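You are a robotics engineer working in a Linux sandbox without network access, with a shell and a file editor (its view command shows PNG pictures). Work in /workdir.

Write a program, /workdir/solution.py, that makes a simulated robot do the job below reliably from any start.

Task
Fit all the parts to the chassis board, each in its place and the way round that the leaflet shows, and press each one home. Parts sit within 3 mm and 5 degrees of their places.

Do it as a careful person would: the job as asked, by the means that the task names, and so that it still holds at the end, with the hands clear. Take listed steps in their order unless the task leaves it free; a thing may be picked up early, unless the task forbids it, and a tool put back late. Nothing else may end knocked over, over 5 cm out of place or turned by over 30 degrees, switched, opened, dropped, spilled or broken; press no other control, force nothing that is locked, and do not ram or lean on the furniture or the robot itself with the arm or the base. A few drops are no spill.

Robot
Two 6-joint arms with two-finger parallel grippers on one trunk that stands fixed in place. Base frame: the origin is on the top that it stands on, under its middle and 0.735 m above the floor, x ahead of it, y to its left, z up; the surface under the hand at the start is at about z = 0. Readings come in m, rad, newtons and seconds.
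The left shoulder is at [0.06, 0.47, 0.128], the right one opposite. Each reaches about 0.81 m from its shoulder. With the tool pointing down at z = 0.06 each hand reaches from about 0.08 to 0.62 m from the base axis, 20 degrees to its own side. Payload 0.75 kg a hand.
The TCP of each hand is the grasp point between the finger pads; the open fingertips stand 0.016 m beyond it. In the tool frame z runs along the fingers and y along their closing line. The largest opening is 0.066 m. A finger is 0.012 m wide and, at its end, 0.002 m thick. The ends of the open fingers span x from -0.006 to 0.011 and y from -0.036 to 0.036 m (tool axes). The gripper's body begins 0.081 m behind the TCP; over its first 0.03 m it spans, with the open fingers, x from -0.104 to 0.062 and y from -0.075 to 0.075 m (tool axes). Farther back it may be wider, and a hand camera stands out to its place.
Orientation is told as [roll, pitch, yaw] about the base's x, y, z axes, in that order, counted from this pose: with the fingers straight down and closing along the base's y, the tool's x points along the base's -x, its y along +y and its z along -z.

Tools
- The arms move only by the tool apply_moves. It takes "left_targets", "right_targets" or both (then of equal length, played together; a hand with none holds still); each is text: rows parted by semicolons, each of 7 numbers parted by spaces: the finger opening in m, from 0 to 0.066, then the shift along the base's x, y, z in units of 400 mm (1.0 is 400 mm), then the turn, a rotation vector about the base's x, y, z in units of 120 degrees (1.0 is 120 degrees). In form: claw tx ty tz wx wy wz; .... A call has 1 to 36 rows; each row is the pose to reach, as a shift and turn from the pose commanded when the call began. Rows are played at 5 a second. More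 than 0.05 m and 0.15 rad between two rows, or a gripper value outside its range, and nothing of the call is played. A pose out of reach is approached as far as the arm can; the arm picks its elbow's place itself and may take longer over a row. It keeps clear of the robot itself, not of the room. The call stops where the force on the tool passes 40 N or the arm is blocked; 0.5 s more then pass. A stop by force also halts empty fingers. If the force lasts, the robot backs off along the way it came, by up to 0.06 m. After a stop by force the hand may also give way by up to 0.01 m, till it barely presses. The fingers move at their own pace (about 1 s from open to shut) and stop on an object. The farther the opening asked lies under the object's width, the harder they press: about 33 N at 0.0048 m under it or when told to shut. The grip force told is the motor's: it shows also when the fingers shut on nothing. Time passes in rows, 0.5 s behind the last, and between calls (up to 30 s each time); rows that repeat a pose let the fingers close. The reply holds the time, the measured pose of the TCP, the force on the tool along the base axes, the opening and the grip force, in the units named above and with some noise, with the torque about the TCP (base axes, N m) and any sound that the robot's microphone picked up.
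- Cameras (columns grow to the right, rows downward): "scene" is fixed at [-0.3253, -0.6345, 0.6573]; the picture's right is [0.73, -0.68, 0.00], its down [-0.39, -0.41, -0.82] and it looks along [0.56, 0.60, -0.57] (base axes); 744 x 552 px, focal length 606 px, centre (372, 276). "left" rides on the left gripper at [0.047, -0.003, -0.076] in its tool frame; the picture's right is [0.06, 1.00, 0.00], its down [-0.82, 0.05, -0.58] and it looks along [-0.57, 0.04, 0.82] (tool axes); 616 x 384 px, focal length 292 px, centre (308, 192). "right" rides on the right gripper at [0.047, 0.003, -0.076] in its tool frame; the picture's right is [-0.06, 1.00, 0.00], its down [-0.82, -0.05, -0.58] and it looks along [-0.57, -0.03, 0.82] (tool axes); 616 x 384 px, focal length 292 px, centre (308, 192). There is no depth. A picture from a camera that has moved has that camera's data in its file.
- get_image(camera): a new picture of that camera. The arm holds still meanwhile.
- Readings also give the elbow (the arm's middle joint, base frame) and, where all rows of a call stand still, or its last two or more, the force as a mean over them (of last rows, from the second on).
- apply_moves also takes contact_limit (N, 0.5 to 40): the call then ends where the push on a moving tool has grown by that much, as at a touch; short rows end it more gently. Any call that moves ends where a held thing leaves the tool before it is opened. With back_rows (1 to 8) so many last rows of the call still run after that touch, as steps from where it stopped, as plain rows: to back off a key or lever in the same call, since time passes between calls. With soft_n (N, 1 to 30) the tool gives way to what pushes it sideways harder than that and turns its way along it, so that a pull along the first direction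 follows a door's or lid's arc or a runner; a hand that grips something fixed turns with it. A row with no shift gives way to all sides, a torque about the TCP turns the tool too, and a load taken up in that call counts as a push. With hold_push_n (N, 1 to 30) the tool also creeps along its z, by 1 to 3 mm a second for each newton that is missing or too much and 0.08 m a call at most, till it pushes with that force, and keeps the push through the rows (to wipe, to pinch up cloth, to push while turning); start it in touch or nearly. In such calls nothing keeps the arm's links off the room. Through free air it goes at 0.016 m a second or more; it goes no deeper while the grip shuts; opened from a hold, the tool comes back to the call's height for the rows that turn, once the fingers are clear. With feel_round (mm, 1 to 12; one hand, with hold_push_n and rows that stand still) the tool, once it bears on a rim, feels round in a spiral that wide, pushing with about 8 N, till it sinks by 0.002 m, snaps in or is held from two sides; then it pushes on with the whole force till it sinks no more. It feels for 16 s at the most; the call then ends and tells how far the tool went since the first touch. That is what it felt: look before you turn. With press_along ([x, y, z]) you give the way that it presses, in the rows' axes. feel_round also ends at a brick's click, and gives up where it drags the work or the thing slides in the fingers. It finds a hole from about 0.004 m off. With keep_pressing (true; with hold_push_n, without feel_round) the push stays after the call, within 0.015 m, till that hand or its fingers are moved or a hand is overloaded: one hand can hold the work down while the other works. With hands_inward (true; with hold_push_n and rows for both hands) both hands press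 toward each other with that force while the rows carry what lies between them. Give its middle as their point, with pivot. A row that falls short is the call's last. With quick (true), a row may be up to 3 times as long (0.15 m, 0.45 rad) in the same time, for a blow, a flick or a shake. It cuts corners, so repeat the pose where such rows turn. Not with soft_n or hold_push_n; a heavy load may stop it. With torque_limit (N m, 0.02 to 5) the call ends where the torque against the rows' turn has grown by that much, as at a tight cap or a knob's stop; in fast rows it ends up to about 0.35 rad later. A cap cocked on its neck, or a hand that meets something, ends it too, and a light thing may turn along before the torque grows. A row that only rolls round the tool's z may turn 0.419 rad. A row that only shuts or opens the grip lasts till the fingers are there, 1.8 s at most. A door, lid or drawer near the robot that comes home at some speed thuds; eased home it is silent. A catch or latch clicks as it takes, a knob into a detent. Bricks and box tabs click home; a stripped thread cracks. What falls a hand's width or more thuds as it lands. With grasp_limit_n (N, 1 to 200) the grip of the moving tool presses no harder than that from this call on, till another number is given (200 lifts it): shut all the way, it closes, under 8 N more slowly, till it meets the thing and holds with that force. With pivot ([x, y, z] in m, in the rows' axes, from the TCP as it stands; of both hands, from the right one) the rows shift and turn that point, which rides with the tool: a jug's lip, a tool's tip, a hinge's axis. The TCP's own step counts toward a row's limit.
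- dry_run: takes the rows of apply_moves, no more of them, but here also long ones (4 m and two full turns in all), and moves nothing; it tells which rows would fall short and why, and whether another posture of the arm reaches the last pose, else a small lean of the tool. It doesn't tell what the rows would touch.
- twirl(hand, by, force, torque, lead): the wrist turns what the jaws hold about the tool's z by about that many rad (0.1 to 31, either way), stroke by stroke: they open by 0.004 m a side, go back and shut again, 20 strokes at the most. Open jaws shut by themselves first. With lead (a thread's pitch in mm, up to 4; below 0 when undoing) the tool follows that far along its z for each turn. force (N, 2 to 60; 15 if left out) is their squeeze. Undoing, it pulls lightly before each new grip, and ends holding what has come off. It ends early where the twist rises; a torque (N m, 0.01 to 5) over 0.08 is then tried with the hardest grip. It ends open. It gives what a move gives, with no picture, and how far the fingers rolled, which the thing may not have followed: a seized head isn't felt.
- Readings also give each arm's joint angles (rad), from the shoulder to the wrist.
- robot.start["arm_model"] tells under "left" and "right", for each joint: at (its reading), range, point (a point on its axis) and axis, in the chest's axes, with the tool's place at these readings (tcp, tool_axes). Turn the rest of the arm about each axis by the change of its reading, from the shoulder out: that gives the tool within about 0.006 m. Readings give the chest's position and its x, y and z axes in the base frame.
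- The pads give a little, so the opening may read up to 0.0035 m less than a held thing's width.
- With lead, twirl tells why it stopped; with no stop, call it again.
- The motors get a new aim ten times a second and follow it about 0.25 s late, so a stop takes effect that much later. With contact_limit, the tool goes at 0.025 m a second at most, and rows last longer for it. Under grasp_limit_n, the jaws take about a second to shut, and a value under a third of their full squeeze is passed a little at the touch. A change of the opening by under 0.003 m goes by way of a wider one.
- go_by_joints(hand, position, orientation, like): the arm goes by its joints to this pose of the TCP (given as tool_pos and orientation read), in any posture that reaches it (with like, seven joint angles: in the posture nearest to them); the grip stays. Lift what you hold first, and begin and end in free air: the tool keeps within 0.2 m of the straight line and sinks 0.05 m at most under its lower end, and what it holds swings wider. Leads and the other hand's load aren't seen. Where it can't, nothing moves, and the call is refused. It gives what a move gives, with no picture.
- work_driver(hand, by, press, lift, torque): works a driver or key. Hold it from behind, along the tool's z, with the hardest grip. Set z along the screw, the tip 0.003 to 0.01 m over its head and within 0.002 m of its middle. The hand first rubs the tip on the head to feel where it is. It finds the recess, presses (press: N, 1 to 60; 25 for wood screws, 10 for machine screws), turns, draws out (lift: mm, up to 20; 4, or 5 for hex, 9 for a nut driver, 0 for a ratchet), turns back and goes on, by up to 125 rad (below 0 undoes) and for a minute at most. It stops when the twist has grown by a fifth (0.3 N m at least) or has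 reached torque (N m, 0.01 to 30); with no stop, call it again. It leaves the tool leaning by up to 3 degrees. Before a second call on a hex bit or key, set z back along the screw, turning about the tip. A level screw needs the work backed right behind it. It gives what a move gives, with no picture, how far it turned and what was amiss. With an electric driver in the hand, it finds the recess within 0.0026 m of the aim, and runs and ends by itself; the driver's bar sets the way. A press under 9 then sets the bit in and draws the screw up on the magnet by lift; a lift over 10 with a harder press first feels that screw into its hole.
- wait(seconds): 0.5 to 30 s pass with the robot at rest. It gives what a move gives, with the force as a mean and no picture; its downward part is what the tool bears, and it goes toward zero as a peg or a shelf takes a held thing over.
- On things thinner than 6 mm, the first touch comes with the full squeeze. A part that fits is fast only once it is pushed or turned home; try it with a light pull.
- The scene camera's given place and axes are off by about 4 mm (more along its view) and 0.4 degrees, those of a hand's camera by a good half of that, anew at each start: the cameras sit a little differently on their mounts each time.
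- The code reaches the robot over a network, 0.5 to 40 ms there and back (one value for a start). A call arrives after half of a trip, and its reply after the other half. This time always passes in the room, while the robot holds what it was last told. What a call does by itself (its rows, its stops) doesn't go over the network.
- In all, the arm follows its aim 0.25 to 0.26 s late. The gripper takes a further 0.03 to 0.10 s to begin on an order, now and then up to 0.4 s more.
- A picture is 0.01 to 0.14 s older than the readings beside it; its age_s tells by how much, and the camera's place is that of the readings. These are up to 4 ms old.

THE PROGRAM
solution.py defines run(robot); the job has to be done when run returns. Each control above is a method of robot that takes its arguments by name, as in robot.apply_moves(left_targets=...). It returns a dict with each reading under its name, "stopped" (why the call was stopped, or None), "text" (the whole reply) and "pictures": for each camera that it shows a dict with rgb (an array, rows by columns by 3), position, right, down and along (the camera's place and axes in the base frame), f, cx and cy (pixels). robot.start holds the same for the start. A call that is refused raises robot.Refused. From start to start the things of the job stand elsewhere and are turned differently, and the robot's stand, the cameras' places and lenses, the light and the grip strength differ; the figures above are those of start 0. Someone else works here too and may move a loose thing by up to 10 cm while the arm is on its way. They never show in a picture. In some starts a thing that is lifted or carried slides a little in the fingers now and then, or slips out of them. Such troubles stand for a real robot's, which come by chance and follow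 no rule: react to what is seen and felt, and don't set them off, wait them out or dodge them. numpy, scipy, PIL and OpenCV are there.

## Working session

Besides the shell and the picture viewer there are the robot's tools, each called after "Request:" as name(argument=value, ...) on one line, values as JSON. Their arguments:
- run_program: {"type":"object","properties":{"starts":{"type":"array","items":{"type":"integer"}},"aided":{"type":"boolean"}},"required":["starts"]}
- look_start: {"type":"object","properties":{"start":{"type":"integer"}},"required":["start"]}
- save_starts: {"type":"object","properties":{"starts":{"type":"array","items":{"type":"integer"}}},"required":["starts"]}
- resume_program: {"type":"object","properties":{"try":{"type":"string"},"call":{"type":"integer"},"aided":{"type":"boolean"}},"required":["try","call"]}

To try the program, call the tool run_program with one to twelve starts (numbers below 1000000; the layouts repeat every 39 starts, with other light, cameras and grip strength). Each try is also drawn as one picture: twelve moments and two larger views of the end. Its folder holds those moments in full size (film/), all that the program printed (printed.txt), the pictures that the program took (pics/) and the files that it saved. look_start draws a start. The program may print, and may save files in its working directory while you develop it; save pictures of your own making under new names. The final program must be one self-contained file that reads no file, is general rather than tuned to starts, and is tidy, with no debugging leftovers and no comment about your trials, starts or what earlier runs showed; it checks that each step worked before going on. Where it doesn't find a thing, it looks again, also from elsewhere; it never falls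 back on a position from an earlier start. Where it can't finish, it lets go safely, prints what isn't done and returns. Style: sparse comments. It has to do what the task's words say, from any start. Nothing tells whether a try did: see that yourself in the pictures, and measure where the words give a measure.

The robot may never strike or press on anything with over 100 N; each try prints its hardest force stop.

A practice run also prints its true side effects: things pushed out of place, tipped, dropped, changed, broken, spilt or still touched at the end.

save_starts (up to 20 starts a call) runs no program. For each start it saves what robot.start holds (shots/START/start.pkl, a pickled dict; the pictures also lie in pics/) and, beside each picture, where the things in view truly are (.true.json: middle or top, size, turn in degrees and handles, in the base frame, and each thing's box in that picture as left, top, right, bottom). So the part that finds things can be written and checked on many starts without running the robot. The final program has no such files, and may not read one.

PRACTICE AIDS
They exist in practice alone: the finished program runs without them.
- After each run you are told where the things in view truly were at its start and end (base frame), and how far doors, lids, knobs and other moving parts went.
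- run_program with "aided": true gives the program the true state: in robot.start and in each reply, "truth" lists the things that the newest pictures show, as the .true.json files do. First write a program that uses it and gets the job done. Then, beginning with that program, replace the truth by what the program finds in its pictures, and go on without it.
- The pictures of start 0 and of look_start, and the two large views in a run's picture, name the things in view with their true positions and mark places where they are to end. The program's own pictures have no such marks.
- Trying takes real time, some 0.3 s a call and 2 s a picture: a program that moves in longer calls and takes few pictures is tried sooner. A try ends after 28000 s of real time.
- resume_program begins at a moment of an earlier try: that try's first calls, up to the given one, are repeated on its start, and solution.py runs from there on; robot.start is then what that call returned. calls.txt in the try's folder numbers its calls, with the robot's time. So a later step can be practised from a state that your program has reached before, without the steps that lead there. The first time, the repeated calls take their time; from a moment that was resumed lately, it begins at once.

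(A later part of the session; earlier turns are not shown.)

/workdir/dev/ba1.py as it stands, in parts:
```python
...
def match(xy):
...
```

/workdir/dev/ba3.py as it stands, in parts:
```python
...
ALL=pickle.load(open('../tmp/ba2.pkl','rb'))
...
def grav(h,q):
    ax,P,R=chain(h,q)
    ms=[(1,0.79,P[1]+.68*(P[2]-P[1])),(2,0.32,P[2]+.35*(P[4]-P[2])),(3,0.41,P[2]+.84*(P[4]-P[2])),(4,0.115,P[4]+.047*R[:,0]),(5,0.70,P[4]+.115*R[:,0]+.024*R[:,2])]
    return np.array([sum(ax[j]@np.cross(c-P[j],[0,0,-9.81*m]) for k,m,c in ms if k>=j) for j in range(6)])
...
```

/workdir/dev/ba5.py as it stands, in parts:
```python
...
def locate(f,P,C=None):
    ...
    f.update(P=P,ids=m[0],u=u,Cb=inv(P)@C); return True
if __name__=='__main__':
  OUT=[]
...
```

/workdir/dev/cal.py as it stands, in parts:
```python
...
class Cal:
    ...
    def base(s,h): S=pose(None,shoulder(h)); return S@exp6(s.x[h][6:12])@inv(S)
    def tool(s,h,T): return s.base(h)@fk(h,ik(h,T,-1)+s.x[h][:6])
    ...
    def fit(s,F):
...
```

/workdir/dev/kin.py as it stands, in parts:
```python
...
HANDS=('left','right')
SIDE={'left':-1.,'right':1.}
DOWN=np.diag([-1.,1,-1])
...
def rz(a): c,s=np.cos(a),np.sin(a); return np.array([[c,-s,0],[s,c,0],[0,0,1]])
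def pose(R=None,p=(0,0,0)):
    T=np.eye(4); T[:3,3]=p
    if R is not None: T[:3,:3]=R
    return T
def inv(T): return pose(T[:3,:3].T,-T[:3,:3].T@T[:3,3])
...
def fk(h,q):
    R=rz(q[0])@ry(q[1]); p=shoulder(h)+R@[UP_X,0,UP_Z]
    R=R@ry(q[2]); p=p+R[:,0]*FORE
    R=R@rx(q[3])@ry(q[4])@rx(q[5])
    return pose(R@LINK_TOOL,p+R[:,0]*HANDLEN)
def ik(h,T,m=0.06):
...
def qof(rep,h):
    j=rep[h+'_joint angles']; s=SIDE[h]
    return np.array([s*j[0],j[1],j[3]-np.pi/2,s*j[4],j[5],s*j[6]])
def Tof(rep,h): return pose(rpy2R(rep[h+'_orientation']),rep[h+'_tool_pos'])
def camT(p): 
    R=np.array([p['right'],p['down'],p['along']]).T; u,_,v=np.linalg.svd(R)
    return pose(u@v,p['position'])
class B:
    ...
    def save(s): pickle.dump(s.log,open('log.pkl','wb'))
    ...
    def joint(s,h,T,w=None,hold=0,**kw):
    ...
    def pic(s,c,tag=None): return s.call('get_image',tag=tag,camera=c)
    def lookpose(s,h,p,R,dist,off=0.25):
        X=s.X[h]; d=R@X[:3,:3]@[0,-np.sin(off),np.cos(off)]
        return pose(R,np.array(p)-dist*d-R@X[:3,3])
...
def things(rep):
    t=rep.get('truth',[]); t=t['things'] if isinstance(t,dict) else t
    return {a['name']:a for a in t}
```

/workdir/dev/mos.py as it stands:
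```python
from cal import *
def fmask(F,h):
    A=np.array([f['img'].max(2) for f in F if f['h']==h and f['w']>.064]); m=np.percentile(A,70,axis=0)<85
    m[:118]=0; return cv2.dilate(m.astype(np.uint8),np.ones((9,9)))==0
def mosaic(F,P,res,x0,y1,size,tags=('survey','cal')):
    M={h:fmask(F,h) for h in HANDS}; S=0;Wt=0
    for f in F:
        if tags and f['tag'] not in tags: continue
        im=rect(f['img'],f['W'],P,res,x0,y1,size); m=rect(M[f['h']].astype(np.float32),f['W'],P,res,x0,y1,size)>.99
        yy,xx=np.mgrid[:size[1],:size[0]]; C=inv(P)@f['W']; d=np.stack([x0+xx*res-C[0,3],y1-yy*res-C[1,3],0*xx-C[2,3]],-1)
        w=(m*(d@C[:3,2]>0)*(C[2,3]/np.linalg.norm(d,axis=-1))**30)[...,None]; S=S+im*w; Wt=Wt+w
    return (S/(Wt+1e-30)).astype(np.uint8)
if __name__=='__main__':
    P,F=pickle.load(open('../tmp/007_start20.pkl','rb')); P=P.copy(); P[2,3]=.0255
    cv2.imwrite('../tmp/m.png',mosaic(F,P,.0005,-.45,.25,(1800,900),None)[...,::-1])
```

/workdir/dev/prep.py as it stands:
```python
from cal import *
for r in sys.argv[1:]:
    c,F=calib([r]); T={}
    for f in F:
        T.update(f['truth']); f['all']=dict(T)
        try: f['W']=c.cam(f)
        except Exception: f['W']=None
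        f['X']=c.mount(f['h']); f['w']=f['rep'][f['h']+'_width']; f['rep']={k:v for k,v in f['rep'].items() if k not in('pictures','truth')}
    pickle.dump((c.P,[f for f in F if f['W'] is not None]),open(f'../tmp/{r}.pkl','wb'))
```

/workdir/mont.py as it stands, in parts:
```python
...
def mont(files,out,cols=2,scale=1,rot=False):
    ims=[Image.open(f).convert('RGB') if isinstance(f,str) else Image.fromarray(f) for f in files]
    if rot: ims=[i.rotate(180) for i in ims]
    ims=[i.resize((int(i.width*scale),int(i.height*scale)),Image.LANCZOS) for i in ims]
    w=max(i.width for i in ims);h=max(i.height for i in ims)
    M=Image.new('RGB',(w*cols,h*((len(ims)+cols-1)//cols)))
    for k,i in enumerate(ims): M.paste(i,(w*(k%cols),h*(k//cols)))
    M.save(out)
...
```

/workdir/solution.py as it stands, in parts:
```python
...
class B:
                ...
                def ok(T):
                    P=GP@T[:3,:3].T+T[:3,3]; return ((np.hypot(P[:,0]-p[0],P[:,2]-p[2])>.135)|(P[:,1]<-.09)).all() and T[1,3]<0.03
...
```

View /workdir/tmp/m.png

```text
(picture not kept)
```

```bash
cd /workdir/dev; export OPENBLAS_NUM_THREADS=1
python3 - <<'E'
from mos import *
sys.path.insert(0,'..'); from mont import mont
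ims=[]
for s in (0,35,21,15,29,5,14,8):
    P,F=pickle.load(open(f'../tmp/007_start{s}.pkl','rb'))
    im=mosaic(F,pose(rz(-np.pi/2),[0,0,.01]),.00125,-.6,.62,(960,440),None); cv2.putText(im,str(s),(440,420),0,1,(255,255,255),2); ims.append(im)
mont(ims,'../tmp/m.png',2)
E
```

```text
(no output)
```

View /workdir/tmp/m.png

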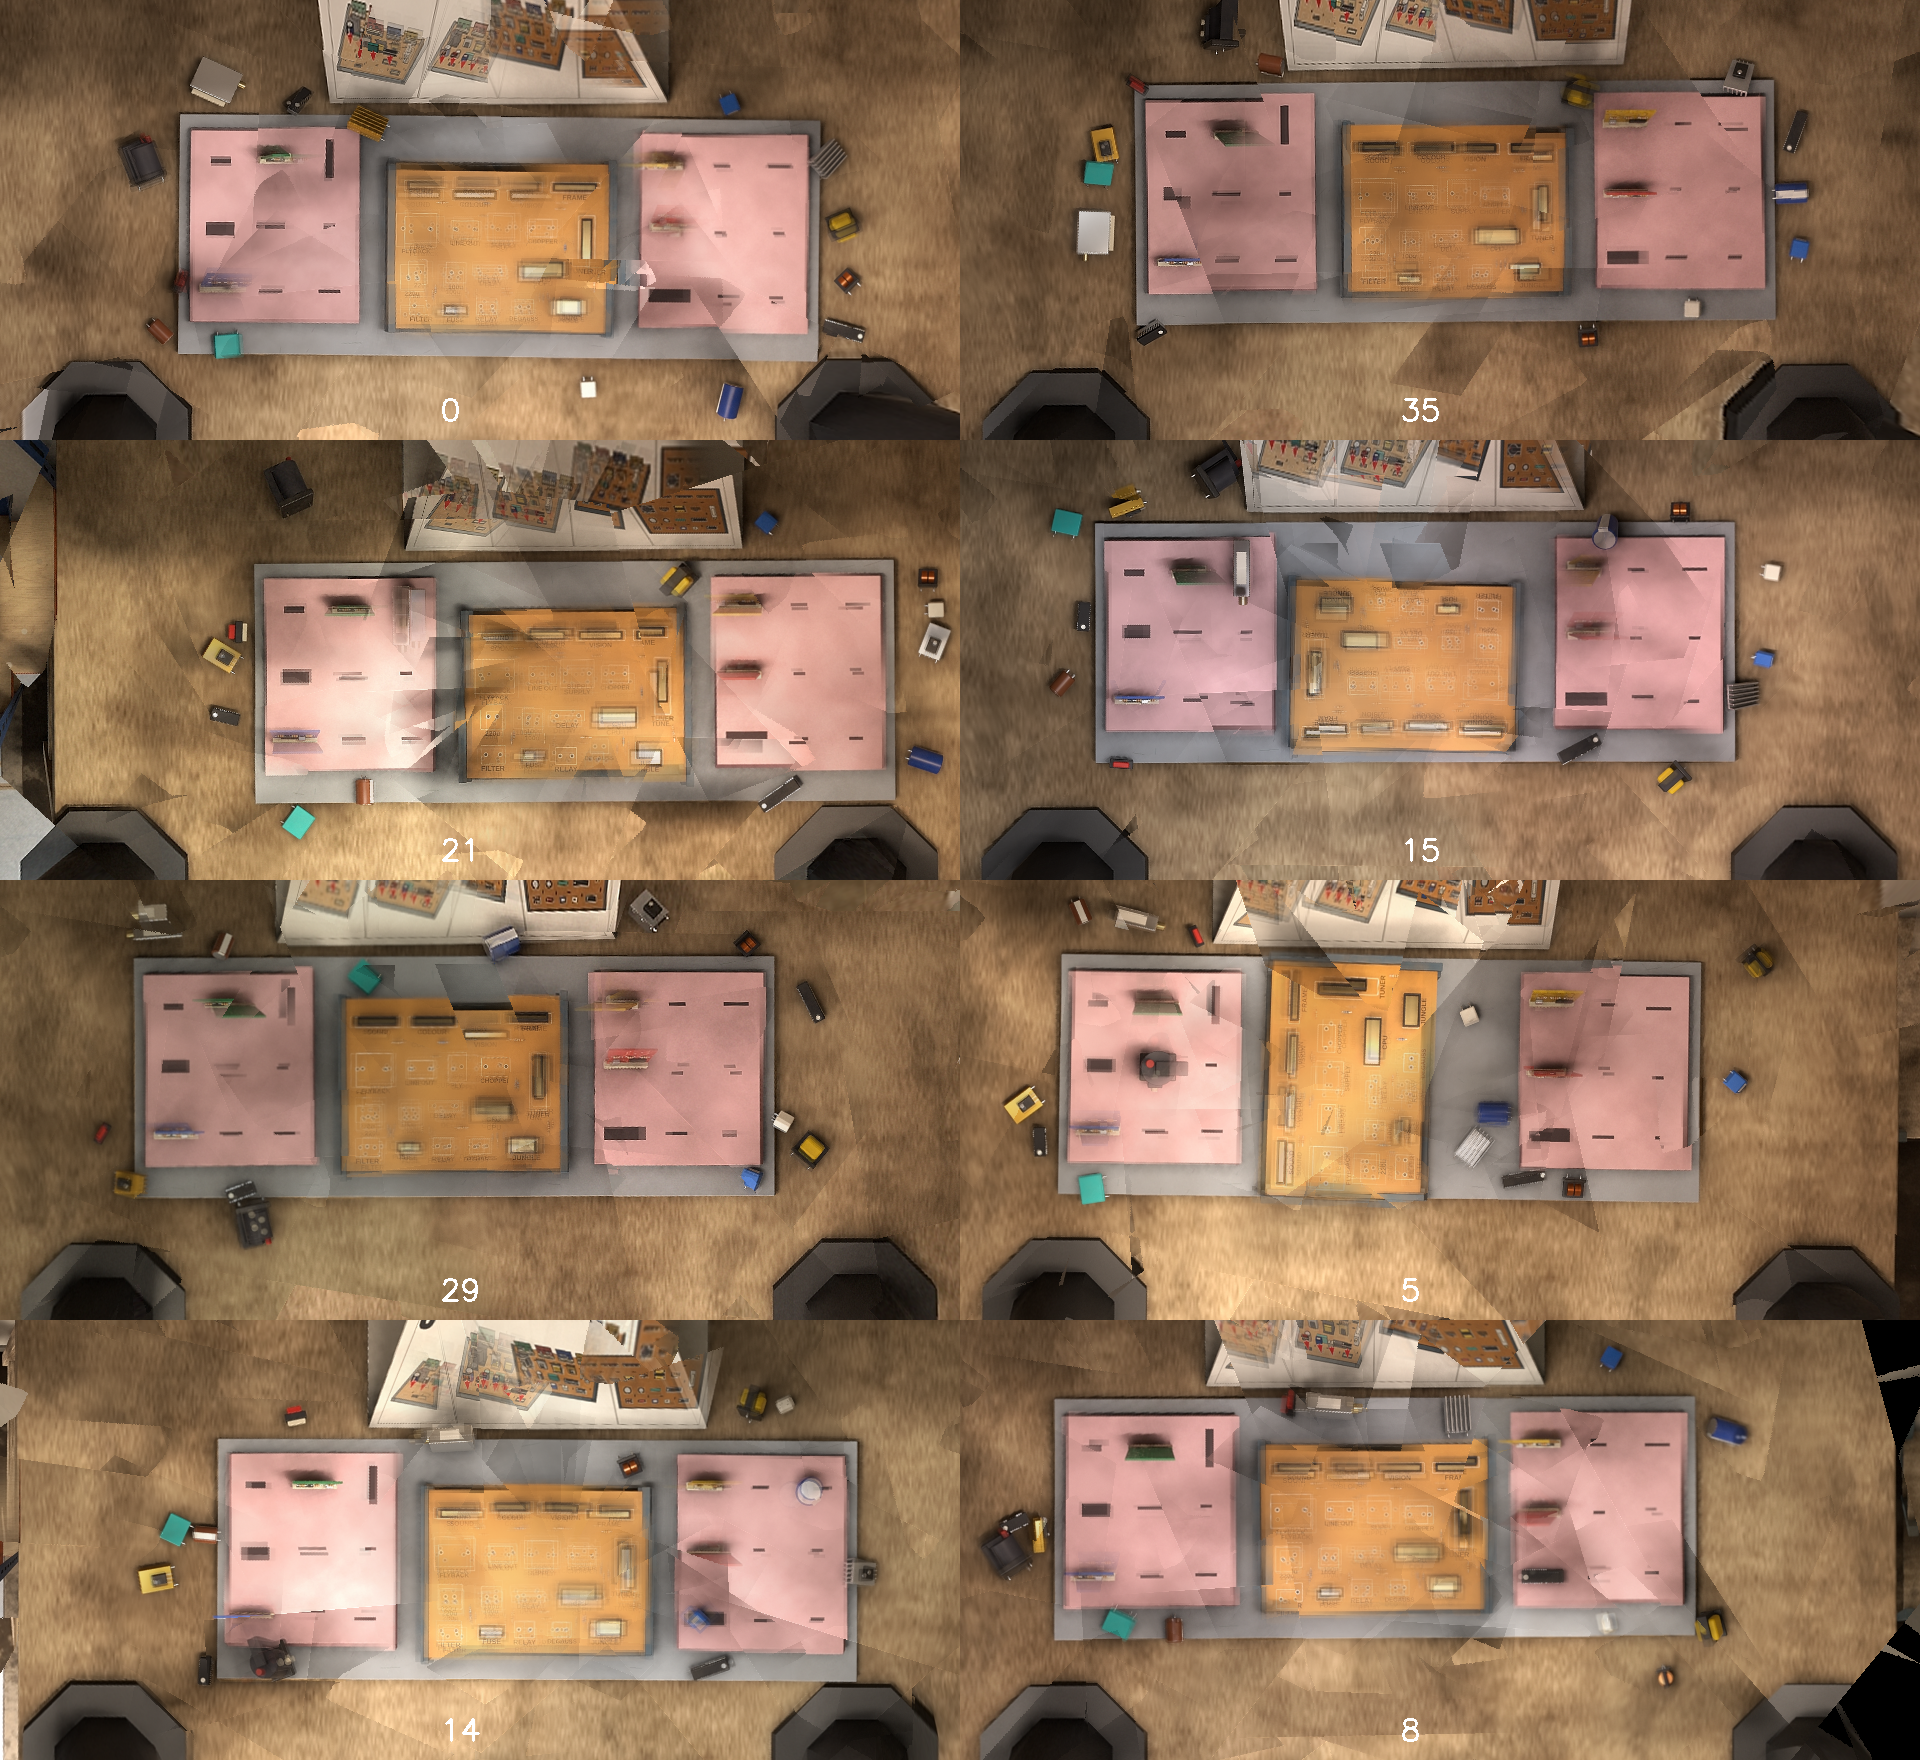

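```bash
cd /workdir/dev; export OPENBLAS_NUM_THREADS=1; cat > servo.py <<'E'
from cal import *
for run in ('006_start0','006_start20','007_start14','005_start3'):
  L=pickle.load(open(f'../runs/{run}/log.pkl','rb'))
  for h in HANDS:
    D=[]; prev=qof(L[0][2],h); T0=Tof(L[0][2],h)
    for n,k,r,c,tag in L:
        if n=='apply_moves' and h+'_targets' in k:
            q=qof(r,h)
            if ik(h,c[h]) is not None and q[2]>-.8: D.append((c[h],q,q-prev,grav(h,q)))
            prev=q
    def res(x):
        out=[]
        for c,q,dq,g in D:
            qc=ik(h,pose(c[:3,:3]@Rot.from_rotvec(x[3:6]).as_matrix(),c[:3,3]+x[:3]),-1)
            out.append((qc-q+x[6:12]*g-x[12:18]*np.tanh(dq/.03))*1000 if qc is not None else np.zeros(6))
        return np.r_[np.concatenate(out),x]
    r=least_squares(res,np.zeros(18),loss='soft_l1',f_scale=3); x=r.x*1000
    print(run,h,len(D),'init',x[:6].round(1),'sag',x[6:12].round(1),'band',x[12:].round(1),'rms',r.fun[:-18].reshape(-1,6).std(0).round(1))
E
python3 servo.py
python3 - <<'E'
import re
src=open('kin.py').read()
def body(f):
    t=open(f).read().split("if __name__")[0]
    return '\n'.join(l for l in t.split('\n') if not re.match(r'from (kin|holes|ba\d) import|import ba1|ALL=',l)).replace('ba1.H0','H0')
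open('explore_base.py','w').write(src+body('holes.py')+body('ba1.py')+body('ba3.py')+body('ba5.py')+body('cal.py'))
E
cat explore_base.py > ../solution.py; cat >> ../solution.py <<'E'
CHIP={.41:(.495,.2275),.588:(.204,.361),.558:(.276,.319),.58:(.401,.446),.19:(.231,.299),.379:(.295,.5),.184:(.1825,.345),.325:(.3675,.531),.563:(.362,.445)}
def grid(x,y,z,d=12): return np.stack(np.meshgrid(*[np.linspace(a,b,int((b-a)/d)+2) for a,b in(x,y,z)]),-1).reshape(-1,3)
GQ=np.concatenate([grid((-22,20),(-77,77),(-100,-70)),grid((38,58),(-10,10),(-91,-72)),grid((-112,-62),(-24,24),(-144,-91)),grid((-38,31),(-30,30),(-230,-84),20)]+[grid(x,y,z)*[1,s,1] for s in(-1,1) for x,y,z in(((-8,11),(33,43),(-10,16)),((-24,27),(37,60),(-70,-25)))])/1000
def run(robot):
    b=B(robot); t0=time.time(); rng=np.random.default_rng(2); TH=things(robot.start)
    c=np.array(TH['chassis board']['centre']); c[2]=0.038; g=np.array(TH['green module card']['centre']); cal=None
    P=pose(rz(np.radians(TH['chassis board']['yaw'])),c)@pose(None,[.004,0,0])
    TH['short chip']=dict(name='short chip',centre=[*CHIP[TH['flyback transformer']['centre'][0]],.01],size=[.034,.015,.014],foot_top_z=[0,.03])
    def clear(T,m):
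        Q=GQ@T[:3,:3].T+T[:3,3]; x,y,z=Q.T
        if (z<.026+m).any() or ((abs(y-g[1]+.28)<.21+m)&(x>g[0]+.06-m+.42*z)).any() or (x>.68).any() or ((x<.07)&(abs(y)<.1)).any() or (np.hypot(x-.06,abs(y)-.47)<.115).any(): return False
        Q=Q[z<.08+m]
        for t in TH.values():
            if t['size'][0]<.5 and ((np.hypot(*(Q[:,:2]-t['centre'][:2]).T)<np.linalg.norm(t['size'])/2+m)&(Q[:,2]<t['foot_top_z'][1]+m)).any(): return False
        return True
    def nom(h,T):
        if cal is None: return T
        q=ik(h,inv(cal.base(h))@T); return None if q is None else fk(h,q-cal.x[h][:6])
    def true(h,T): return T if cal is None else cal.tool(h,T)
    def free(h,A,Bq,m):
        q0,q1=ik(h,A,-1),ik(h,Bq); n=int(abs(q1-q0).max()/.06)+6
        return all(clear(fk(h,q) if cal is None else cal.base(h)@fk(h,q+cal.x[h][:6]),m) for q in np.linspace(q0,q1,n)[1:])
    def go(h,T,m):
        N=nom(h,T)
        if N is None or ik(h,N) is None or not clear(T,m): return False
        if free(h,b.c[h],N,m): b.joint(h,N,hold=1); return True
        for up in ([0,0,.04],[-.03,0,.08]):
            U=pose(None,up); A,C=U@b.c[h],U@N
            if ik(h,A) is not None and ik(h,C) is not None and free(h,A,C,m): b.joint(h,A); b.joint(h,C); b.joint(h,N,hold=1); return True
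        return False
    def view(h,p,dist,off,ok,tag,m,tries=2500):
        for it in range(tries):
            v=rng.normal(size=(300,3)); v/=np.linalg.norm(v,axis=1)[:,None]; v=v[ok(v)]
            if not len(v): continue
            v=v[0]; R=(Rot.from_rotvec(v*rng.uniform(0,7))*Rot.align_vectors([v],[b.X[h][:3,:3]@[0,-np.sin(off),np.cos(off)]])[0]).as_matrix()
            T=b.lookpose(h,p,R,dist[0]+(dist[1]-dist[0])*it/tries,off); q=ik(h,T)
            if q is None or abs(q-qof(b.last,h)).max()>1.5+it/200: continue
            if go(h,T,m): return b.pic(h,tag),v
        return None,None
    try:
        F=[]
        for h,o in (('left','right'),('right','left')):
            b.joint(o,pose(DOWN,[0.28,-0.47*SIDE[o],0.25]))
            for n in range(10):
                d=rng.uniform(.19,.26); r,v=view(h,c+[rng.uniform(-.03,.02),rng.uniform(-.02,.04),0],(d,d),.2,lambda v:v[:,2]<-.7,'cal',.045)
                p=r['pictures'][h]; F.append(dict(h=h,img=p['rgb'],C=camT(p),rep=b.last))
        k=Cal(F,P); k.fit([f for f in F if locate(f,P)]); cal=k
        for h,o in (('right','left'),('left','right')):
            assert go(o,pose(DOWN,[0.28,-0.47*SIDE[o],0.25]),.005)
            for x,y in ((.17,.1),(.2,.28),(.45,.1),(.48,.3),(.5,.48),(.33,.4),(.25,.5)):
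                r,v=view(h,[x,-y*SIDE[h],0],(.28,.33),.3,lambda v:v[:,2]<-.9,'survey',.03)
                if r: TH.update(things(r))
            done=set()
            while True:
                todo=[t for n,t in TH.items() if n not in done and max(t['size'])<.08 and t['centre'][1]*SIDE[h]<0]
                if not todo: break
                t=min(todo,key=lambda t:np.linalg.norm(t['centre']-b.c[h][:3,3])); done.add(t['name']); seen=np.array([[0,0,1.]])
                for k,(lo,hi) in enumerate(((-1,-.93),(-.9,-.7),(-.8,-.5),(-.8,-.5),(-.6,-.3))):
                    if 'card' in t['name'] and k<3: continue
                    r,v=view(h,TH[t['name']]['centre'],(.105,.17),.3,lambda v:(v[:,2]>lo)&(v[:,2]<hi)&((v@seen.T).max(1)<.8),t['name'],.016)
                    if r: TH.update(things(r)); seen=np.r_[seen,[v]]
            for y in (.15,.05,-.05):
                for z in (.05,.16):
                    view(h,[g[0]+.063+.46*z,g[1]-.28-y*SIDE[h],z],(.105,.17),.3,lambda v:v@[.9,0,-.43]>.93,'leaflet',.014)
        print('real',time.time()-t0,len(TH))
    finally: b.save()
E
```

```text
006_start0 left 111 init [  0.1  -0.1   7.5  16.9 -14.7   0.8] sag [-0.   2.4  2.5  8.5  7.8 -4.6] band [ 4.6 12.   8.1  1.6  2.4  6.5] rms [3.6 5.  5.4 3.5 4.2 3.8]
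006_start0 right 78 init [  0.4   0.3   9.1 -16.9 -14.4  -0.8] sag [ 0.   2.4  3.2  7.3  4.5 -3. ] band [ 4.2 11.8  9.9  2.7  1.7  7.3] rms [3.6 5.  7.  3.6 4.3 4.7]
006_start20 left 108 init [  0.6  -0.4   7.2  12.4 -16.   -0.4] sag [ 0.   2.2  2.5 10.4  6.   9.9] band [ 4.5 12.4 10.3  2.7  2.   7.7] rms [3.  5.8 4.9 3.7 3.3 4.5]
006_start20 right 90 init [ -0.2  -0.8  11.  -19.7 -13.8   0.5] sag [ 0.   2.7  2.6  7.7  3.8 -1.8] band [ 6.1 12.6  7.7  2.4  1.2  5.9] rms [2.6 3.8 4.3 3.4 3.3 3.9]
007_start14 left 38 init [ -0.2   0.2   7.2  16.  -13.9   3. ] sag [-0.   2.4  2.7  9.7  6.6 11.3] band [ 3.4 10.3  7.9  2.4  2.2  5.1] rms [3.4 4.6 4.2 3.1 3.  4.2]
007_start14 right 41 init [ -0.7  -1.1   7.7 -16.9  -9.3   0.1] sag [ 0.   2.6  2.4 10.7  5.3  6.2] band [6.2 9.6 8.9 2.9 2.4 6.7] rms [2.6 3.7 3.  3.4 2.3 4.6]
005_start3 left 39 init [ -0.6   1.1  11.6  19.8 -14.3   1.5] sag [-0.   3.   2.2 12.8 -0.1  3.5] band [ 3.7 13.7  8.4  2.4  2.5  5.2] rms [2.7 4.9 6.6 2.3 4.8 3.5]
005_start3 right 43 init [  0.3   0.2   7.1 -17.1 -12.7  -1.6] sag [ 0.   2.   3.2  9.6 10.6 17.8] band [ 4.7 11.3  8.9  3.1  3.2  6.8] rms [3.  3.6 3.7 2.4 3.6 2.7]
```

Request:
run_program(starts=[0,35,21,15,20,29,5,8,14], aided=true)

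```text
start 0: the program crashed; ended at 373 s after 231 calls; force stops 0; side effects: none; picture: runs/008_start0/film.png
truly, at the start (base frame, m): chassis board middle [0.302, -0.021, 0.027], turned -91.0 degrees; green module card middle [0.412, 0.258, 0.043], turned -91.0 degrees; red module card middle [0.325, -0.231, 0.043], turned -91.0 degrees; blue module card middle [0.249, 0.33, 0.043], turned -91.0 degrees; yellow module card middle [0.407, -0.232, 0.043], turned -91.0 degrees; flyback transformer middle [0.41, 0.421, 0.018], turned 111.0 degrees; silver heat sink middle [0.413, -0.429, 0.017], turned 39.0 degrees; yellow transformer middle [0.331, -0.45, 0.018], turned -67.0 degrees; gold heat sink middle [0.452, 0.14, 0.022], turned 156.0 degrees; tuner can middle [0.508, 0.329, 0.008], turned 158.0 degrees; large blue capacitor middle [0.111, -0.31, 0.013], turned 76.0 degrees; small brown capacitor middle [0.202, 0.404, 0.01], turned -44.0 degrees; delay line middle [0.185, 0.319, 0.016], turned -86.0 degrees; mains choke middle [0.26, -0.457, 0.008], turned 134.0 degrees; fuse carrier middle [0.259, 0.379, 0.022], turned 159.0 degrees; blue relay middle [0.485, -0.308, 0.008], turned -67.0 degrees
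truly, at the end (base frame, m): chassis board middle [0.302, -0.021, 0.027], turned -91.0 degrees; green module card middle [0.412, 0.258, 0.043], turned -91.0 degrees; red module card middle [0.325, -0.231, 0.043], turned -91.0 degrees; blue module card middle [0.249, 0.33, 0.043], turned -91.0 degrees; yellow module card middle [0.407, -0.232, 0.043], turned -91.0 degrees; flyback transformer middle [0.41, 0.421, 0.018], turned 111.0 degrees; silver heat sink middle [0.413, -0.429, 0.017], turned 39.0 degrees; yellow transformer middle [0.331, -0.45, 0.018], turned -67.0 degrees; gold heat sink middle [0.452, 0.14, 0.022], turned 156.0 degrees; tuner can middle [0.508, 0.329, 0.008], turned 158.0 degrees; large blue capacitor middle [0.111, -0.31, 0.013], turned 76.0 degrees; small brown capacitor middle [0.202, 0.404, 0.01], turned -44.0 degrees; delay line middle [0.185, 0.319, 0.016], turned -86.0 degrees; long chip middle [0.2, -0.451, 0.007], turned 74.0 degrees; mains choke middle [0.26, -0.457, 0.008], turned 134.0 degrees; fuse carrier middle [0.259, 0.379, 0.022], turned 159.0 degrees
Traceback (most recent call last):
  File "solution.py", line 258, in run
    assert go(o,pose(DOWN,[0.28,-0.47*SIDE[o],0.25]),.005)
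           ~~^^^^^^^^^^^^^^^^^^^^^^^^^^^^^^^^^^^^^^^^^^^^^
AssertionError

start 35: the program ran to its end; ended at 703 s after 453 calls; force stops 0; side effects: none; picture: runs/008_start35/film.png
truly, at the start (base frame, m): chassis board middle [0.355, -0.02, 0.027], turned -90.0 degrees; green module card middle [0.462, 0.26, 0.043], turned -90.0 degrees; red module card middle [0.38, -0.23, 0.043], turned -90.0 degrees; blue module card middle [0.298, 0.33, 0.043], turned -90.0 degrees; yellow module card middle [0.462, -0.23, 0.043], turned -90.0 degrees; flyback transformer middle [0.588, 0.276, 0.02], turned -4.0 degrees; silver heat sink middle [0.526, -0.376, 0.018], turned 75.0 degrees; yellow transformer middle [0.501, -0.171, 0.03], turned -107.0 degrees; gold heat sink middle [0.443, 0.417, 0.009], turned -80.0 degrees; tuner can middle [0.332, 0.43, 0.008], turned -40.0 degrees; large blue capacitor middle [0.377, -0.438, 0.012], turned -177.0 degrees; small brown capacitor middle [0.543, 0.21, 0.01], turned -13.0 degrees; delay line middle [0.408, 0.426, 0.009], turned 84.0 degrees; long chip middle [0.454, -0.446, 0.007], turned -21.0 degrees; mains choke middle [0.202, -0.184, 0.008], turned 94.0 degrees; fuse carrier middle [0.519, 0.375, 0.022], turned -123.0 degrees
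truly, at the end (base frame, m): chassis board middle [0.355, -0.02, 0.027], turned -90.0 degrees; green module card middle [0.462, 0.26, 0.043], turned -90.0 degrees; red module card middle [0.38, -0.23, 0.043], turned -90.0 degrees; blue module card middle [0.298, 0.33, 0.043], turned -90.0 degrees; yellow module card middle [0.462, -0.23, 0.043], turned -90.0 degrees; flyback transformer middle [0.588, 0.276, 0.02], turned -4.0 degrees; silver heat sink middle [0.526, -0.376, 0.018], turned 75.0 degrees; yellow transformer middle [0.501, -0.171, 0.03], turned -107.0 degrees; gold heat sink middle [0.443, 0.417, 0.009], turned -80.0 degrees; tuner can middle [0.332, 0.43, 0.008], turned -40.0 degrees; large blue capacitor middle [0.377, -0.438, 0.012], turned -177.0 degrees; small brown capacitor middle [0.543, 0.21, 0.01], turned -13.0 degrees; delay line middle [0.408, 0.426, 0.009], turned 84.0 degrees; long chip middle [0.454, -0.446, 0.007], turned -21.0 degrees; mains choke middle [0.202, -0.184, 0.008], turned 94.0 degrees; fuse carrier middle [0.519, 0.375, 0.022], turned -123.0 degrees
real 764.5370626449585 17

start 21: the program ran to its end; ended at 790 s after 494 calls; force stops 0; side effects: none; picture: runs/008_start21/film.png
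truly, at the start (base frame, m): chassis board middle [0.305, -0.12, 0.027], turned -90.0 degrees; green module card middle [0.412, 0.16, 0.043], turned -90.0 degrees; red module card middle [0.33, -0.33, 0.043], turned -90.0 degrees; blue module card middle [0.248, 0.23, 0.043], turned -90.0 degrees; yellow module card middle [0.412, -0.33, 0.043], turned -90.0 degrees; flyback transformer middle [0.558, 0.234, 0.018], turned 114.0 degrees; silver heat sink middle [0.365, -0.569, 0.009], turned -112.0 degrees; yellow transformer middle [0.446, -0.258, 0.03], turned -43.0 degrees; gold heat sink middle [0.354, 0.319, 0.009], turned -31.0 degrees; tuner can middle [0.408, 0.09, 0.04], turned -90.0 degrees; small brown capacitor middle [0.186, 0.145, 0.021], turned 91.0 degrees; delay line middle [0.148, 0.229, 0.005], turned -37.0 degrees; long chip middle [0.181, -0.378, 0.018], turned -55.0 degrees; mains choke middle [0.444, -0.562, 0.008], turned 88.0 degrees; fuse carrier middle [0.385, 0.301, 0.006], turned 178.0 degrees; blue relay middle [0.515, -0.362, 0.008], turned 140.0 degrees
truly, at the end (base frame, m): chassis board middle [0.305, -0.12, 0.027], turned -90.0 degrees; green module card middle [0.412, 0.16, 0.043], turned -90.0 degrees; red module card middle [0.33, -0.33, 0.043], turned -90.0 degrees; blue module card middle [0.248, 0.23, 0.043], turned -90.0 degrees; yellow module card middle [0.412, -0.33, 0.043], turned -90.0 degrees; flyback transformer middle [0.558, 0.234, 0.018], turned 114.0 degrees; silver heat sink middle [0.365, -0.569, 0.009], turned -112.0 degrees; yellow transformer middle [0.446, -0.258, 0.03], turned -43.0 degrees; gold heat sink middle [0.354, 0.319, 0.009], turned -31.0 degrees; tuner can middle [0.408, 0.09, 0.04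], turned -90.0 degrees; large blue capacitor middle [0.22, -0.554, 0.013], turned -19.0 degrees; small brown capacitor middle [0.186, 0.145, 0.021], turned 91.0 degrees; delay line middle [0.148, 0.229, 0.005], turned -37.0 degrees; long chip middle [0.181, -0.378, 0.018], turned -55.0 degrees; mains choke middle [0.444, -0.562, 0.008], turned 88.0 degrees; fuse carrier middle [0.385, 0.301, 0.006], turned 178.0 degrees
real 847.076872587204 19

start 15: the program ran to its end; ended at 689 s after 444 calls; force stops 0; side effects: none; picture: runs/008_start15/film.png
truly, at the start (base frame, m): chassis board middle [0.339, 0.045, 0.027], turned 89.0 degrees; green module card middle [0.462, 0.31, 0.043], turned -90.0 degrees; red module card middle [0.38, -0.18, 0.043], turned -90.0 degrees; blue module card middle [0.298, 0.38, 0.043], turned -90.0 degrees; yellow module card middle [0.462, -0.18, 0.043], turned -90.0 degrees; flyback transformer middle [0.58, 0.278, 0.018], turned 33.0 degrees; silver heat sink middle [0.305, -0.381, 0.014], turned -177.0 degrees; yellow transformer middle [0.199, -0.291, 0.017], turned -49.0 degrees; gold heat sink middle [0.538, 0.385, 0.014], turned -157.0 degrees; tuner can middle [0.458, 0.24, 0.04], turned -90.0 degrees; large blue capacitor middle [0.51, -0.213, 0.031], turned 93.0 degrees; small brown capacitor middle [0.322, 0.469, 0.01], turned -131.0 degrees; delay line middle [0.518, 0.466, 0.005], turned 77.0 degrees; long chip middle [0.233, -0.174, 0.018], turned 117.0 degrees; mains choke middle [0.531, -0.302, 0.009], turned 90.0 degrees; fuse carrier middle [0.221, 0.397, 0.022], turned -94.0 degrees
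truly, at the end (base frame, m): chassis board middle [0.339, 0.045, 0.027], turned 89.0 degrees; green module card middle [0.462, 0.31, 0.043], turned -90.0 degrees; red module card middle [0.38, -0.18, 0.043], turned -90.0 degrees; blue module card middle [0.298, 0.38, 0.043], turned -90.0 degrees; yellow module card middle [0.462, -0.18, 0.043], turned -90.0 degrees; flyback transformer middle [0.58, 0.278, 0.018], turned 33.0 degrees; silver heat sink middle [0.305, -0.381, 0.014], turned -177.0 degrees; yellow transformer middle [0.199, -0.291, 0.017], turned -49.0 degrees; gold heat sink middle [0.538, 0.385, 0.014], turned -157.0 degrees; tuner can middle [0.458, 0.24, 0.04], turned -90.0 degrees; large blue capacitor middle [0.51, -0.213, 0.031], turned 93.0 degrees; small brown capacitor middle [0.322, 0.469, 0.01], turned -131.0 degrees; delay line middle [0.518, 0.466, 0.005], turned 77.0 degrees; long chip middle [0.233, -0.174, 0.018], turned 117.0 degrees; mains choke middle [0.531, -0.302, 0.009], turned 90.0 degrees; fuse carrier middle [0.221, 0.397, 0.022], turned -94.0 degrees
real 732.6424906253815 17

start 20: the program ran to its end; ended at 693 s after 432 calls; force stops 0; side effects: none; picture: runs/008_start20/film.png
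truly, at the start (base frame, m): chassis board middle [0.355, 0.03, 0.027], turned -90.0 degrees; green module card middle [0.462, 0.31, 0.043], turned -90.0 degrees; red module card middle [0.38, -0.18, 0.043], turned -90.0 degrees; blue module card middle [0.298, 0.38, 0.043], turned -90.0 degrees; yellow module card middle [0.462, -0.18, 0.043], turned -90.0 degrees; flyback transformer middle [0.563, 0.484, 0.018], turned 122.0 degrees; silver heat sink middle [0.516, -0.351, 0.021], turned -86.0 degrees; yellow transformer middle [0.166, -0.186, 0.014], turned -108.0 degrees; gold heat sink middle [0.532, 0.3, 0.015], turned 93.0 degrees; tuner can middle [0.239, 0.3, 0.037], turned 93.0 degrees; large blue capacitor middle [0.528, -0.405, 0.013], turned 86.0 degrees; small brown capacitor middle [0.17, 0.256, 0.01], turned -25.0 degrees; delay line middle [0.437, 0.462, 0.005], turned 88.0 degrees; long chip middle [0.236, -0.312, 0.018], turned -84.0 degrees; mains choke middle [0.311, -0.397, 0.008], turned -38.0 degrees; fuse carrier middle [0.187, 0.384, 0.006], turned -77.0 degrees
truly, at the end (base frame, m): chassis board middle [0.355, 0.03, 0.027], turned -90.0 degrees; green module card middle [0.462, 0.31, 0.043], turned -90.0 degrees; red module card middle [0.38, -0.18, 0.043], turned -90.0 degrees; blue module card middle [0.298, 0.38, 0.043], turned -90.0 degrees; yellow module card middle [0.462, -0.18, 0.043], turned -90.0 degrees; flyback transformer middle [0.563, 0.484, 0.018], turned 122.0 degrees; silver heat sink middle [0.516, -0.351, 0.021], turned -86.0 degrees; yellow transformer middle [0.166, -0.186, 0.014], turned -108.0 degrees; gold heat sink middle [0.532, 0.3, 0.015], turned 93.0 degrees; tuner can middle [0.239, 0.3, 0.037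], turned 93.0 degrees; large blue capacitor middle [0.528, -0.405, 0.013], turned 86.0 degrees; small brown capacitor middle [0.17, 0.256, 0.01], turned -25.0 degrees; delay line middle [0.437, 0.462, 0.005], turned 88.0 degrees; long chip middle [0.236, -0.312, 0.018], turned -84.0 degrees; mains choke middle [0.311, -0.397, 0.008], turned -38.0 degrees; fuse carrier middle [0.187, 0.384, 0.006], turned -77.0 degrees
real 733.3269596099854 18

start 29: the program ran to its end; ended at 652 s after 413 calls; force stops 0; side effects: none; picture: runs/008_start29/film.png
truly, at the start (base frame, m): chassis board middle [0.355, 0.03, 0.027], turned -90.0 degrees; green module card middle [0.462, 0.31, 0.043], turned -90.0 degrees; red module card middle [0.38, -0.18, 0.043], turned -90.0 degrees; blue module card middle [0.298, 0.38, 0.043], turned -90.0 degrees; yellow module card middle [0.462, -0.18, 0.043], turned -90.0 degrees; flyback transformer middle [0.19, 0.28, 0.017], turned 102.0 degrees; silver heat sink middle [0.575, -0.215, 0.009], turned -45.0 degrees; yellow transformer middle [0.276, -0.412, 0.014], turned -131.0 degrees; gold heat sink middle [0.239, 0.438, 0.016], turned 175.0 degrees; tuner can middle [0.551, 0.4, 0.023], turned -176.0 degrees; large blue capacitor middle [0.528, -0.035, 0.021], turned 29.0 degrees; small brown capacitor middle [0.536, 0.318, 0.014], turned 64.0 degrees; delay line middle [0.493, 0.139, 0.016], turned -131.0 degrees; long chip middle [0.462, -0.415, 0.007], turned 27.0 degrees; mains choke middle [0.536, -0.334, 0.011], turned -47.0 degrees; fuse carrier middle [0.301, 0.47, 0.011], turned -30.0 degrees
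truly, at the end (base frame, m): chassis board middle [0.355, 0.03, 0.027], turned -90.0 degrees; green module card middle [0.462, 0.31, 0.043], turned -90.0 degrees; red module card middle [0.38, -0.18, 0.043], turned -90.0 degrees; blue module card middle [0.298, 0.38, 0.043], turned -90.0 degrees; flyback transformer middle [0.19, 0.28, 0.017], turned 102.0 degrees; yellow transformer middle [0.276, -0.412, 0.014], turned -131.0 degrees; gold heat sink middle [0.239, 0.438, 0.016], turned 175.0 degrees; tuner can middle [0.551, 0.4, 0.023], turned -176.0 degrees; large blue capacitor middle [0.528, -0.035, 0.021], turned 29.0 degrees; small brown capacitor middle [0.536, 0.318, 0.014], turned 64.0 degrees; delay line middle [0.493, 0.139, 0.016], turned -131.0 degrees; long chip middle [0.462, -0.415, 0.007], turned 27.0 degrees; mains choke middle [0.536, -0.334, 0.011], turned -47.0 degrees; fuse carrier middle [0.301, 0.47, 0.011], turned -30.0 degrees; blue relay middle [0.24, -0.342, 0.019], turned -111.0 degrees; white thermistor middle [0.314, -0.379, 0.013], turned -19.0 degrees
real 696.583144903183 17

start 5: the program ran to its end; ended at 695 s after 452 calls; force stops 0; side effects: none; picture: runs/008_start5/film.png
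truly, at the start (base frame, m): chassis board middle [0.362, 0.121, 0.027], turned -1.0 degrees; green module card middle [0.462, 0.36, 0.043], turned -90.0 degrees; red module card middle [0.38, -0.13, 0.043], turned -90.0 degrees; blue module card middle [0.298, 0.43, 0.043], turned -90.0 degrees; yellow module card middle [0.462, -0.13, 0.043], turned -90.0 degrees; flyback transformer middle [0.379, 0.36, 0.047], turned -90.0 degrees; silver heat sink middle [0.283, -0.036, 0.02], turned 53.0 degrees; yellow transformer middle [0.521, -0.39, 0.017], turned 13.0 degrees; gold heat sink middle [0.332, 0.522, 0.009], turned 37.0 degrees; tuner can middle [0.56, 0.384, 0.023], turned -14.0 degrees; large blue capacitor middle [0.328, -0.065, 0.024], turned 180.0 degrees; delay line middle [0.228, 0.434, 0.016], turned -171.0 degrees; long chip middle [0.246, -0.098, 0.018], turned 101.0 degrees; mains choke middle [0.24, -0.161, 0.019], turned 88.0 degrees; fuse carrier middle [0.544, 0.313, 0.011], turned 26.0 degrees; blue relay middle [0.372, -0.363, 0.008], turned -40.0 degrees
truly, at the end (base frame, m): chassis board middle [0.362, 0.121, 0.027], turned -1.0 degrees; green module card middle [0.462, 0.36, 0.043], turned -90.0 degrees; red module card middle [0.38, -0.13, 0.043], turned -90.0 degrees; blue module card middle [0.298, 0.43, 0.043], turned -90.0 degrees; yellow module card middle [0.462, -0.13, 0.043], turned -90.0 degrees; flyback transformer middle [0.379, 0.36, 0.047], turned -90.0 degrees; yellow transformer middle [0.521, -0.39, 0.017], turned 13.0 degrees; gold heat sink middle [0.332, 0.522, 0.009], turned 37.0 degrees; tuner can middle [0.56, 0.384, 0.023], turned -14.0 degrees; delay line middle [0.228, 0.434, 0.016], turned -171.0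 degrees; mains choke middle [0.24, -0.161, 0.019], turned 88.0 degrees; fuse carrier middle [0.544, 0.313, 0.011], turned 26.0 degrees; blue relay middle [0.372, -0.363, 0.008], turned -40.0 degrees; short chip middle [0.285, 0.503, 0.007], turned 3.0 degrees; chassis leaflet middle [0.632, 0.08, 0.133], turned -90.0 degrees; grey work board middle [0.37, 0.08, 0.006], turned -90.0 degrees
real 741.1840658187866 19

start 8: the program ran to its end; ended at 692 s after 453 calls; force stops 0; side effects: none; picture: runs/008_start8/film.png
truly, at the start (base frame, m): chassis board middle [0.355, 0.08, 0.027], turned -90.0 degrees; green module card middle [0.462, 0.36, 0.043], turned -90.0 degrees; red module card middle [0.38, -0.13, 0.043], turned -90.0 degrees; blue module card middle [0.298, 0.43, 0.043], turned -90.0 degrees; yellow module card middle [0.462, -0.13, 0.043], turned -90.0 degrees; flyback transformer middle [0.325, 0.537, 0.018], turned 122.0 degrees; silver heat sink middle [0.491, -0.02, 0.02], turned 94.0 degrees; yellow transformer middle [0.234, -0.338, 0.018], turned -166.0 degrees; gold heat sink middle [0.354, 0.496, 0.014], turned -82.0 degrees; tuner can middle [0.501, 0.128, 0.034], turned -4.0 degrees; large blue capacitor middle [0.476, -0.36, 0.013], turned 164.0 degrees; small brown capacitor middle [0.233, 0.332, 0.021], turned -88.0 degrees; delay line middle [0.242, 0.399, 0.02], turned -115.0 degrees; long chip middle [0.298, -0.13, 0.025], turned -90.0 degrees; mains choke middle [0.171, -0.282, 0.012], turned 15.0 degrees; fuse carrier middle [0.507, 0.182, 0.022], turned -7.0 degrees
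truly, at the end (base frame, m): chassis board middle [0.355, 0.08, 0.027], turned -90.0 degrees; green module card middle [0.462, 0.36, 0.043], turned -90.0 degrees; red module card middle [0.38, -0.13, 0.043], turned -90.0 degrees; blue module card middle [0.298, 0.43, 0.043], turned -90.0 degrees; flyback transformer middle [0.325, 0.537, 0.018], turned 122.0 degrees; yellow transformer middle [0.234, -0.338, 0.018], turned -166.0 degrees; gold heat sink middle [0.354, 0.496, 0.014], turned -82.0 degrees; tuner can middle [0.501, 0.128, 0.034], turned -4.0 degrees; large blue capacitor middle [0.476, -0.36, 0.013], turned 164.0 degrees; small brown capacitor middle [0.233, 0.332, 0.021], turned -88.0 degrees; delay line middle [0.242, 0.399, 0.02], turned -115.0 degrees; long chip middle [0.298, -0.13, 0.025], turned -90.0 degrees; mains choke middle [0.171, -0.282, 0.012], turned 15.0 degrees; blue relay middle [0.565, -0.215, 0.008], turned -120.0 degrees; white thermistor middle [0.235, -0.21, 0.02], turned -36.0 degrees; chassis leaflet middle [0.632, 0.08, 0.133], turned -90.0 degrees
real 750.5300929546356 18

start 14: the program ran to its end; ended at 762 s after 481 calls; force stops 1, the hardest at 45 N; side effects: none; picture: runs/008_start14/film.png
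truly, at the start (base frame, m): chassis board middle [0.305, -0.07, 0.027], turned -90.0 degrees; green module card middle [0.412, 0.21, 0.043], turned -90.0 degrees; red module card middle [0.33, -0.28, 0.043], turned -90.0 degrees; blue module card middle [0.248, 0.28, 0.043], turned -90.0 degrees; yellow module card middle [0.412, -0.28, 0.043], turned -90.0 degrees; flyback transformer middle [0.184, 0.254, 0.042], turned 19.0 degrees; silver heat sink middle [0.304, -0.477, 0.018], turned -4.0 degrees; yellow transformer middle [0.511, -0.339, 0.017], turned -16.0 degrees; gold heat sink middle [0.295, 0.403, 0.009], turned 10.0 degrees; tuner can middle [0.461, 0.039, 0.034], turned -177.0 degrees; large blue capacitor middle [0.412, -0.405, 0.04], turned -49.0 degrees; small brown capacitor middle [0.35, 0.342, 0.011], turned -4.0 degrees; delay line middle [0.355, 0.38, 0.005], turned 155.0 degrees; mains choke middle [0.438, -0.186, 0.019], turned -68.0 degrees; fuse carrier middle [0.5, 0.233, 0.006], turned 101.0 degrees; blue relay middle [0.25, -0.273, 0.031], turned 45.0 degrees
truly, at the end (base frame, m): chassis board middle [0.305, -0.07, 0.027], turned -90.0 degrees; red module card middle [0.33, -0.28, 0.043], turned -90.0 degrees; blue module card middle [0.248, 0.28, 0.043], turned -90.0 degrees; flyback transformer middle [0.184, 0.254, 0.042], turned 19.0 degrees; silver heat sink middle [0.304, -0.477, 0.018], turned -4.0 degrees; yellow transformer middle [0.511, -0.339, 0.017], turned -16.0 degrees; gold heat sink middle [0.295, 0.403, 0.009], turned 10.0 degrees; tuner can middle [0.461, 0.039, 0.034], turned -177.0 degrees; large blue capacitor middle [0.412, -0.405, 0.04], turned -49.0 degrees; small brown capacitor middle [0.35,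 0.342, 0.011], turned -4.0 degrees; delay line middle [0.355, 0.38, 0.005], turned 155.0 degrees; long chip middle [0.187, -0.285, 0.018], turned 110.0 degrees; blue relay middle [0.25, -0.273, 0.031], turned 45.0 degrees; white thermistor middle [0.515, -0.38, 0.012], turned 116.0 degrees; short chip middle [0.18, 0.344, 0.007], turned -3.0 degrees; chassis leaflet middle [0.582, -0.07, 0.133], turned -90.0 degrees
301 {'stopped': 'stopped in row 8 (left hand): the force on the tool passed its limit at 45 N (the readings are from after the stop); the commanded pose is now the measured one'}
real 809.2143044471741 19
```

```bash
cd /workdir/dev; export OPENBLAS_NUM_THREADS=1
python3 prep.py 008_start{0,35,21,15,20} & python3 prep.py 008_start{29,5,8,14}; wait
python3 - <<'E'
from cal import *
L=pickle.load(open('../runs/008_start14/log.pkl','rb'))
for i in (299,301): print(L[i][2]['text'][:330])
T={}
for l in L: T.update(things(l[2]))
for n in('short chip','chassis leaflet','grey work board'): print(T.get(n))
sys.path.insert(0,'..'); from mont import mont
ims=[]
for s,h in ((20,'right'),(29,'right'),(21,'left')):
    P,F=pickle.load(open(f'../tmp/008_start{s}.pkl','rb')); ims+=[f['img'][:230,60:-60] for f in F if f['tag']=='leaflet' and f['h']==h]
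pickle.dump(ims,open('../tmp/leaf.pkl','wb'))
mont(ims,'../tmp/m.png',4,1,True)
E
```

```text
['008_start29'] (np.float64(1.524896649683043), 22) [-2.2891  4.7307  2.4814]
['008_start5'] (np.float64(1.924032870685828), 21) [  4.1427  -5.1255 -16.7349]
['008_start8'] (np.float64(1.2062116840153747), 17) [-3.0682  4.115   3.9006]
['008_start14'] (np.float64(1.6513845404945744), 21) [ 1.1599  0.6614 -3.4263]
['008_start0'] (np.float64(1.361088555453121), 21) [2.0416 7.1105 6.6979]
['008_start35'] (np.float64(1.2599014203694598), 22) [-1.7851 -2.3033  8.9821]
['008_start21'] (np.float64(1.7846058369066937), 21) [-1.7229 -1.5223  6.0725]
['008_start15'] (np.float64(1.6648460191130763), 21) [1.7535 1.8444 0.4558]
['008_start20'] (np.float64(1.4538261394951595), 22) [ 2.1786  3.6877 -5.7215]
t: 467.4
left_tool_pos: [0.349, 0.3955, 0.1893]
left_orientation: [0.14, 0.15, 1.262]
left_ft_force: [-1.1, 0.1, -2.0]
left_moment: [-0.02, -0.03, 0.08]
left_width: 0.066
left_gripper_force: 0.0
left_joint angles: [0.168, -0.089, 0.0, 1.819, 0.127, 1.573, 1.408]
left_elbow: [0.0919, 0.4651, 0.4321]
right_tool_pos: [0.2781, -0.47
t: 469.7
left_tool_pos: [0.2738, 0.5378, 0.1949]
left_orientation: [-0.299, 0.48, 0.525]
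left_ft_force: [-0.5, -0.7, 0.1]
left_moment: [-0.08, 0.03, -0.08]
left_width: 0.066
left_gripper_force: 0.0
left_joint angles: [-0.559, -0.145, 0.0, 1.95, 0.293, 1.817, 0.042]
left_elbow: [0.0728, 0.478, 0.4332]
right_tool_pos: [0.2781, -0.
{'name': 'short chip', 'centre': [0.18, 0.344, 0.007], 'size': [0.036, 0.015, 0.014], 'yaw': -3.0, 'tilt': 0, 'foot_top_z': [0.0, 0.014]}
None
None
```

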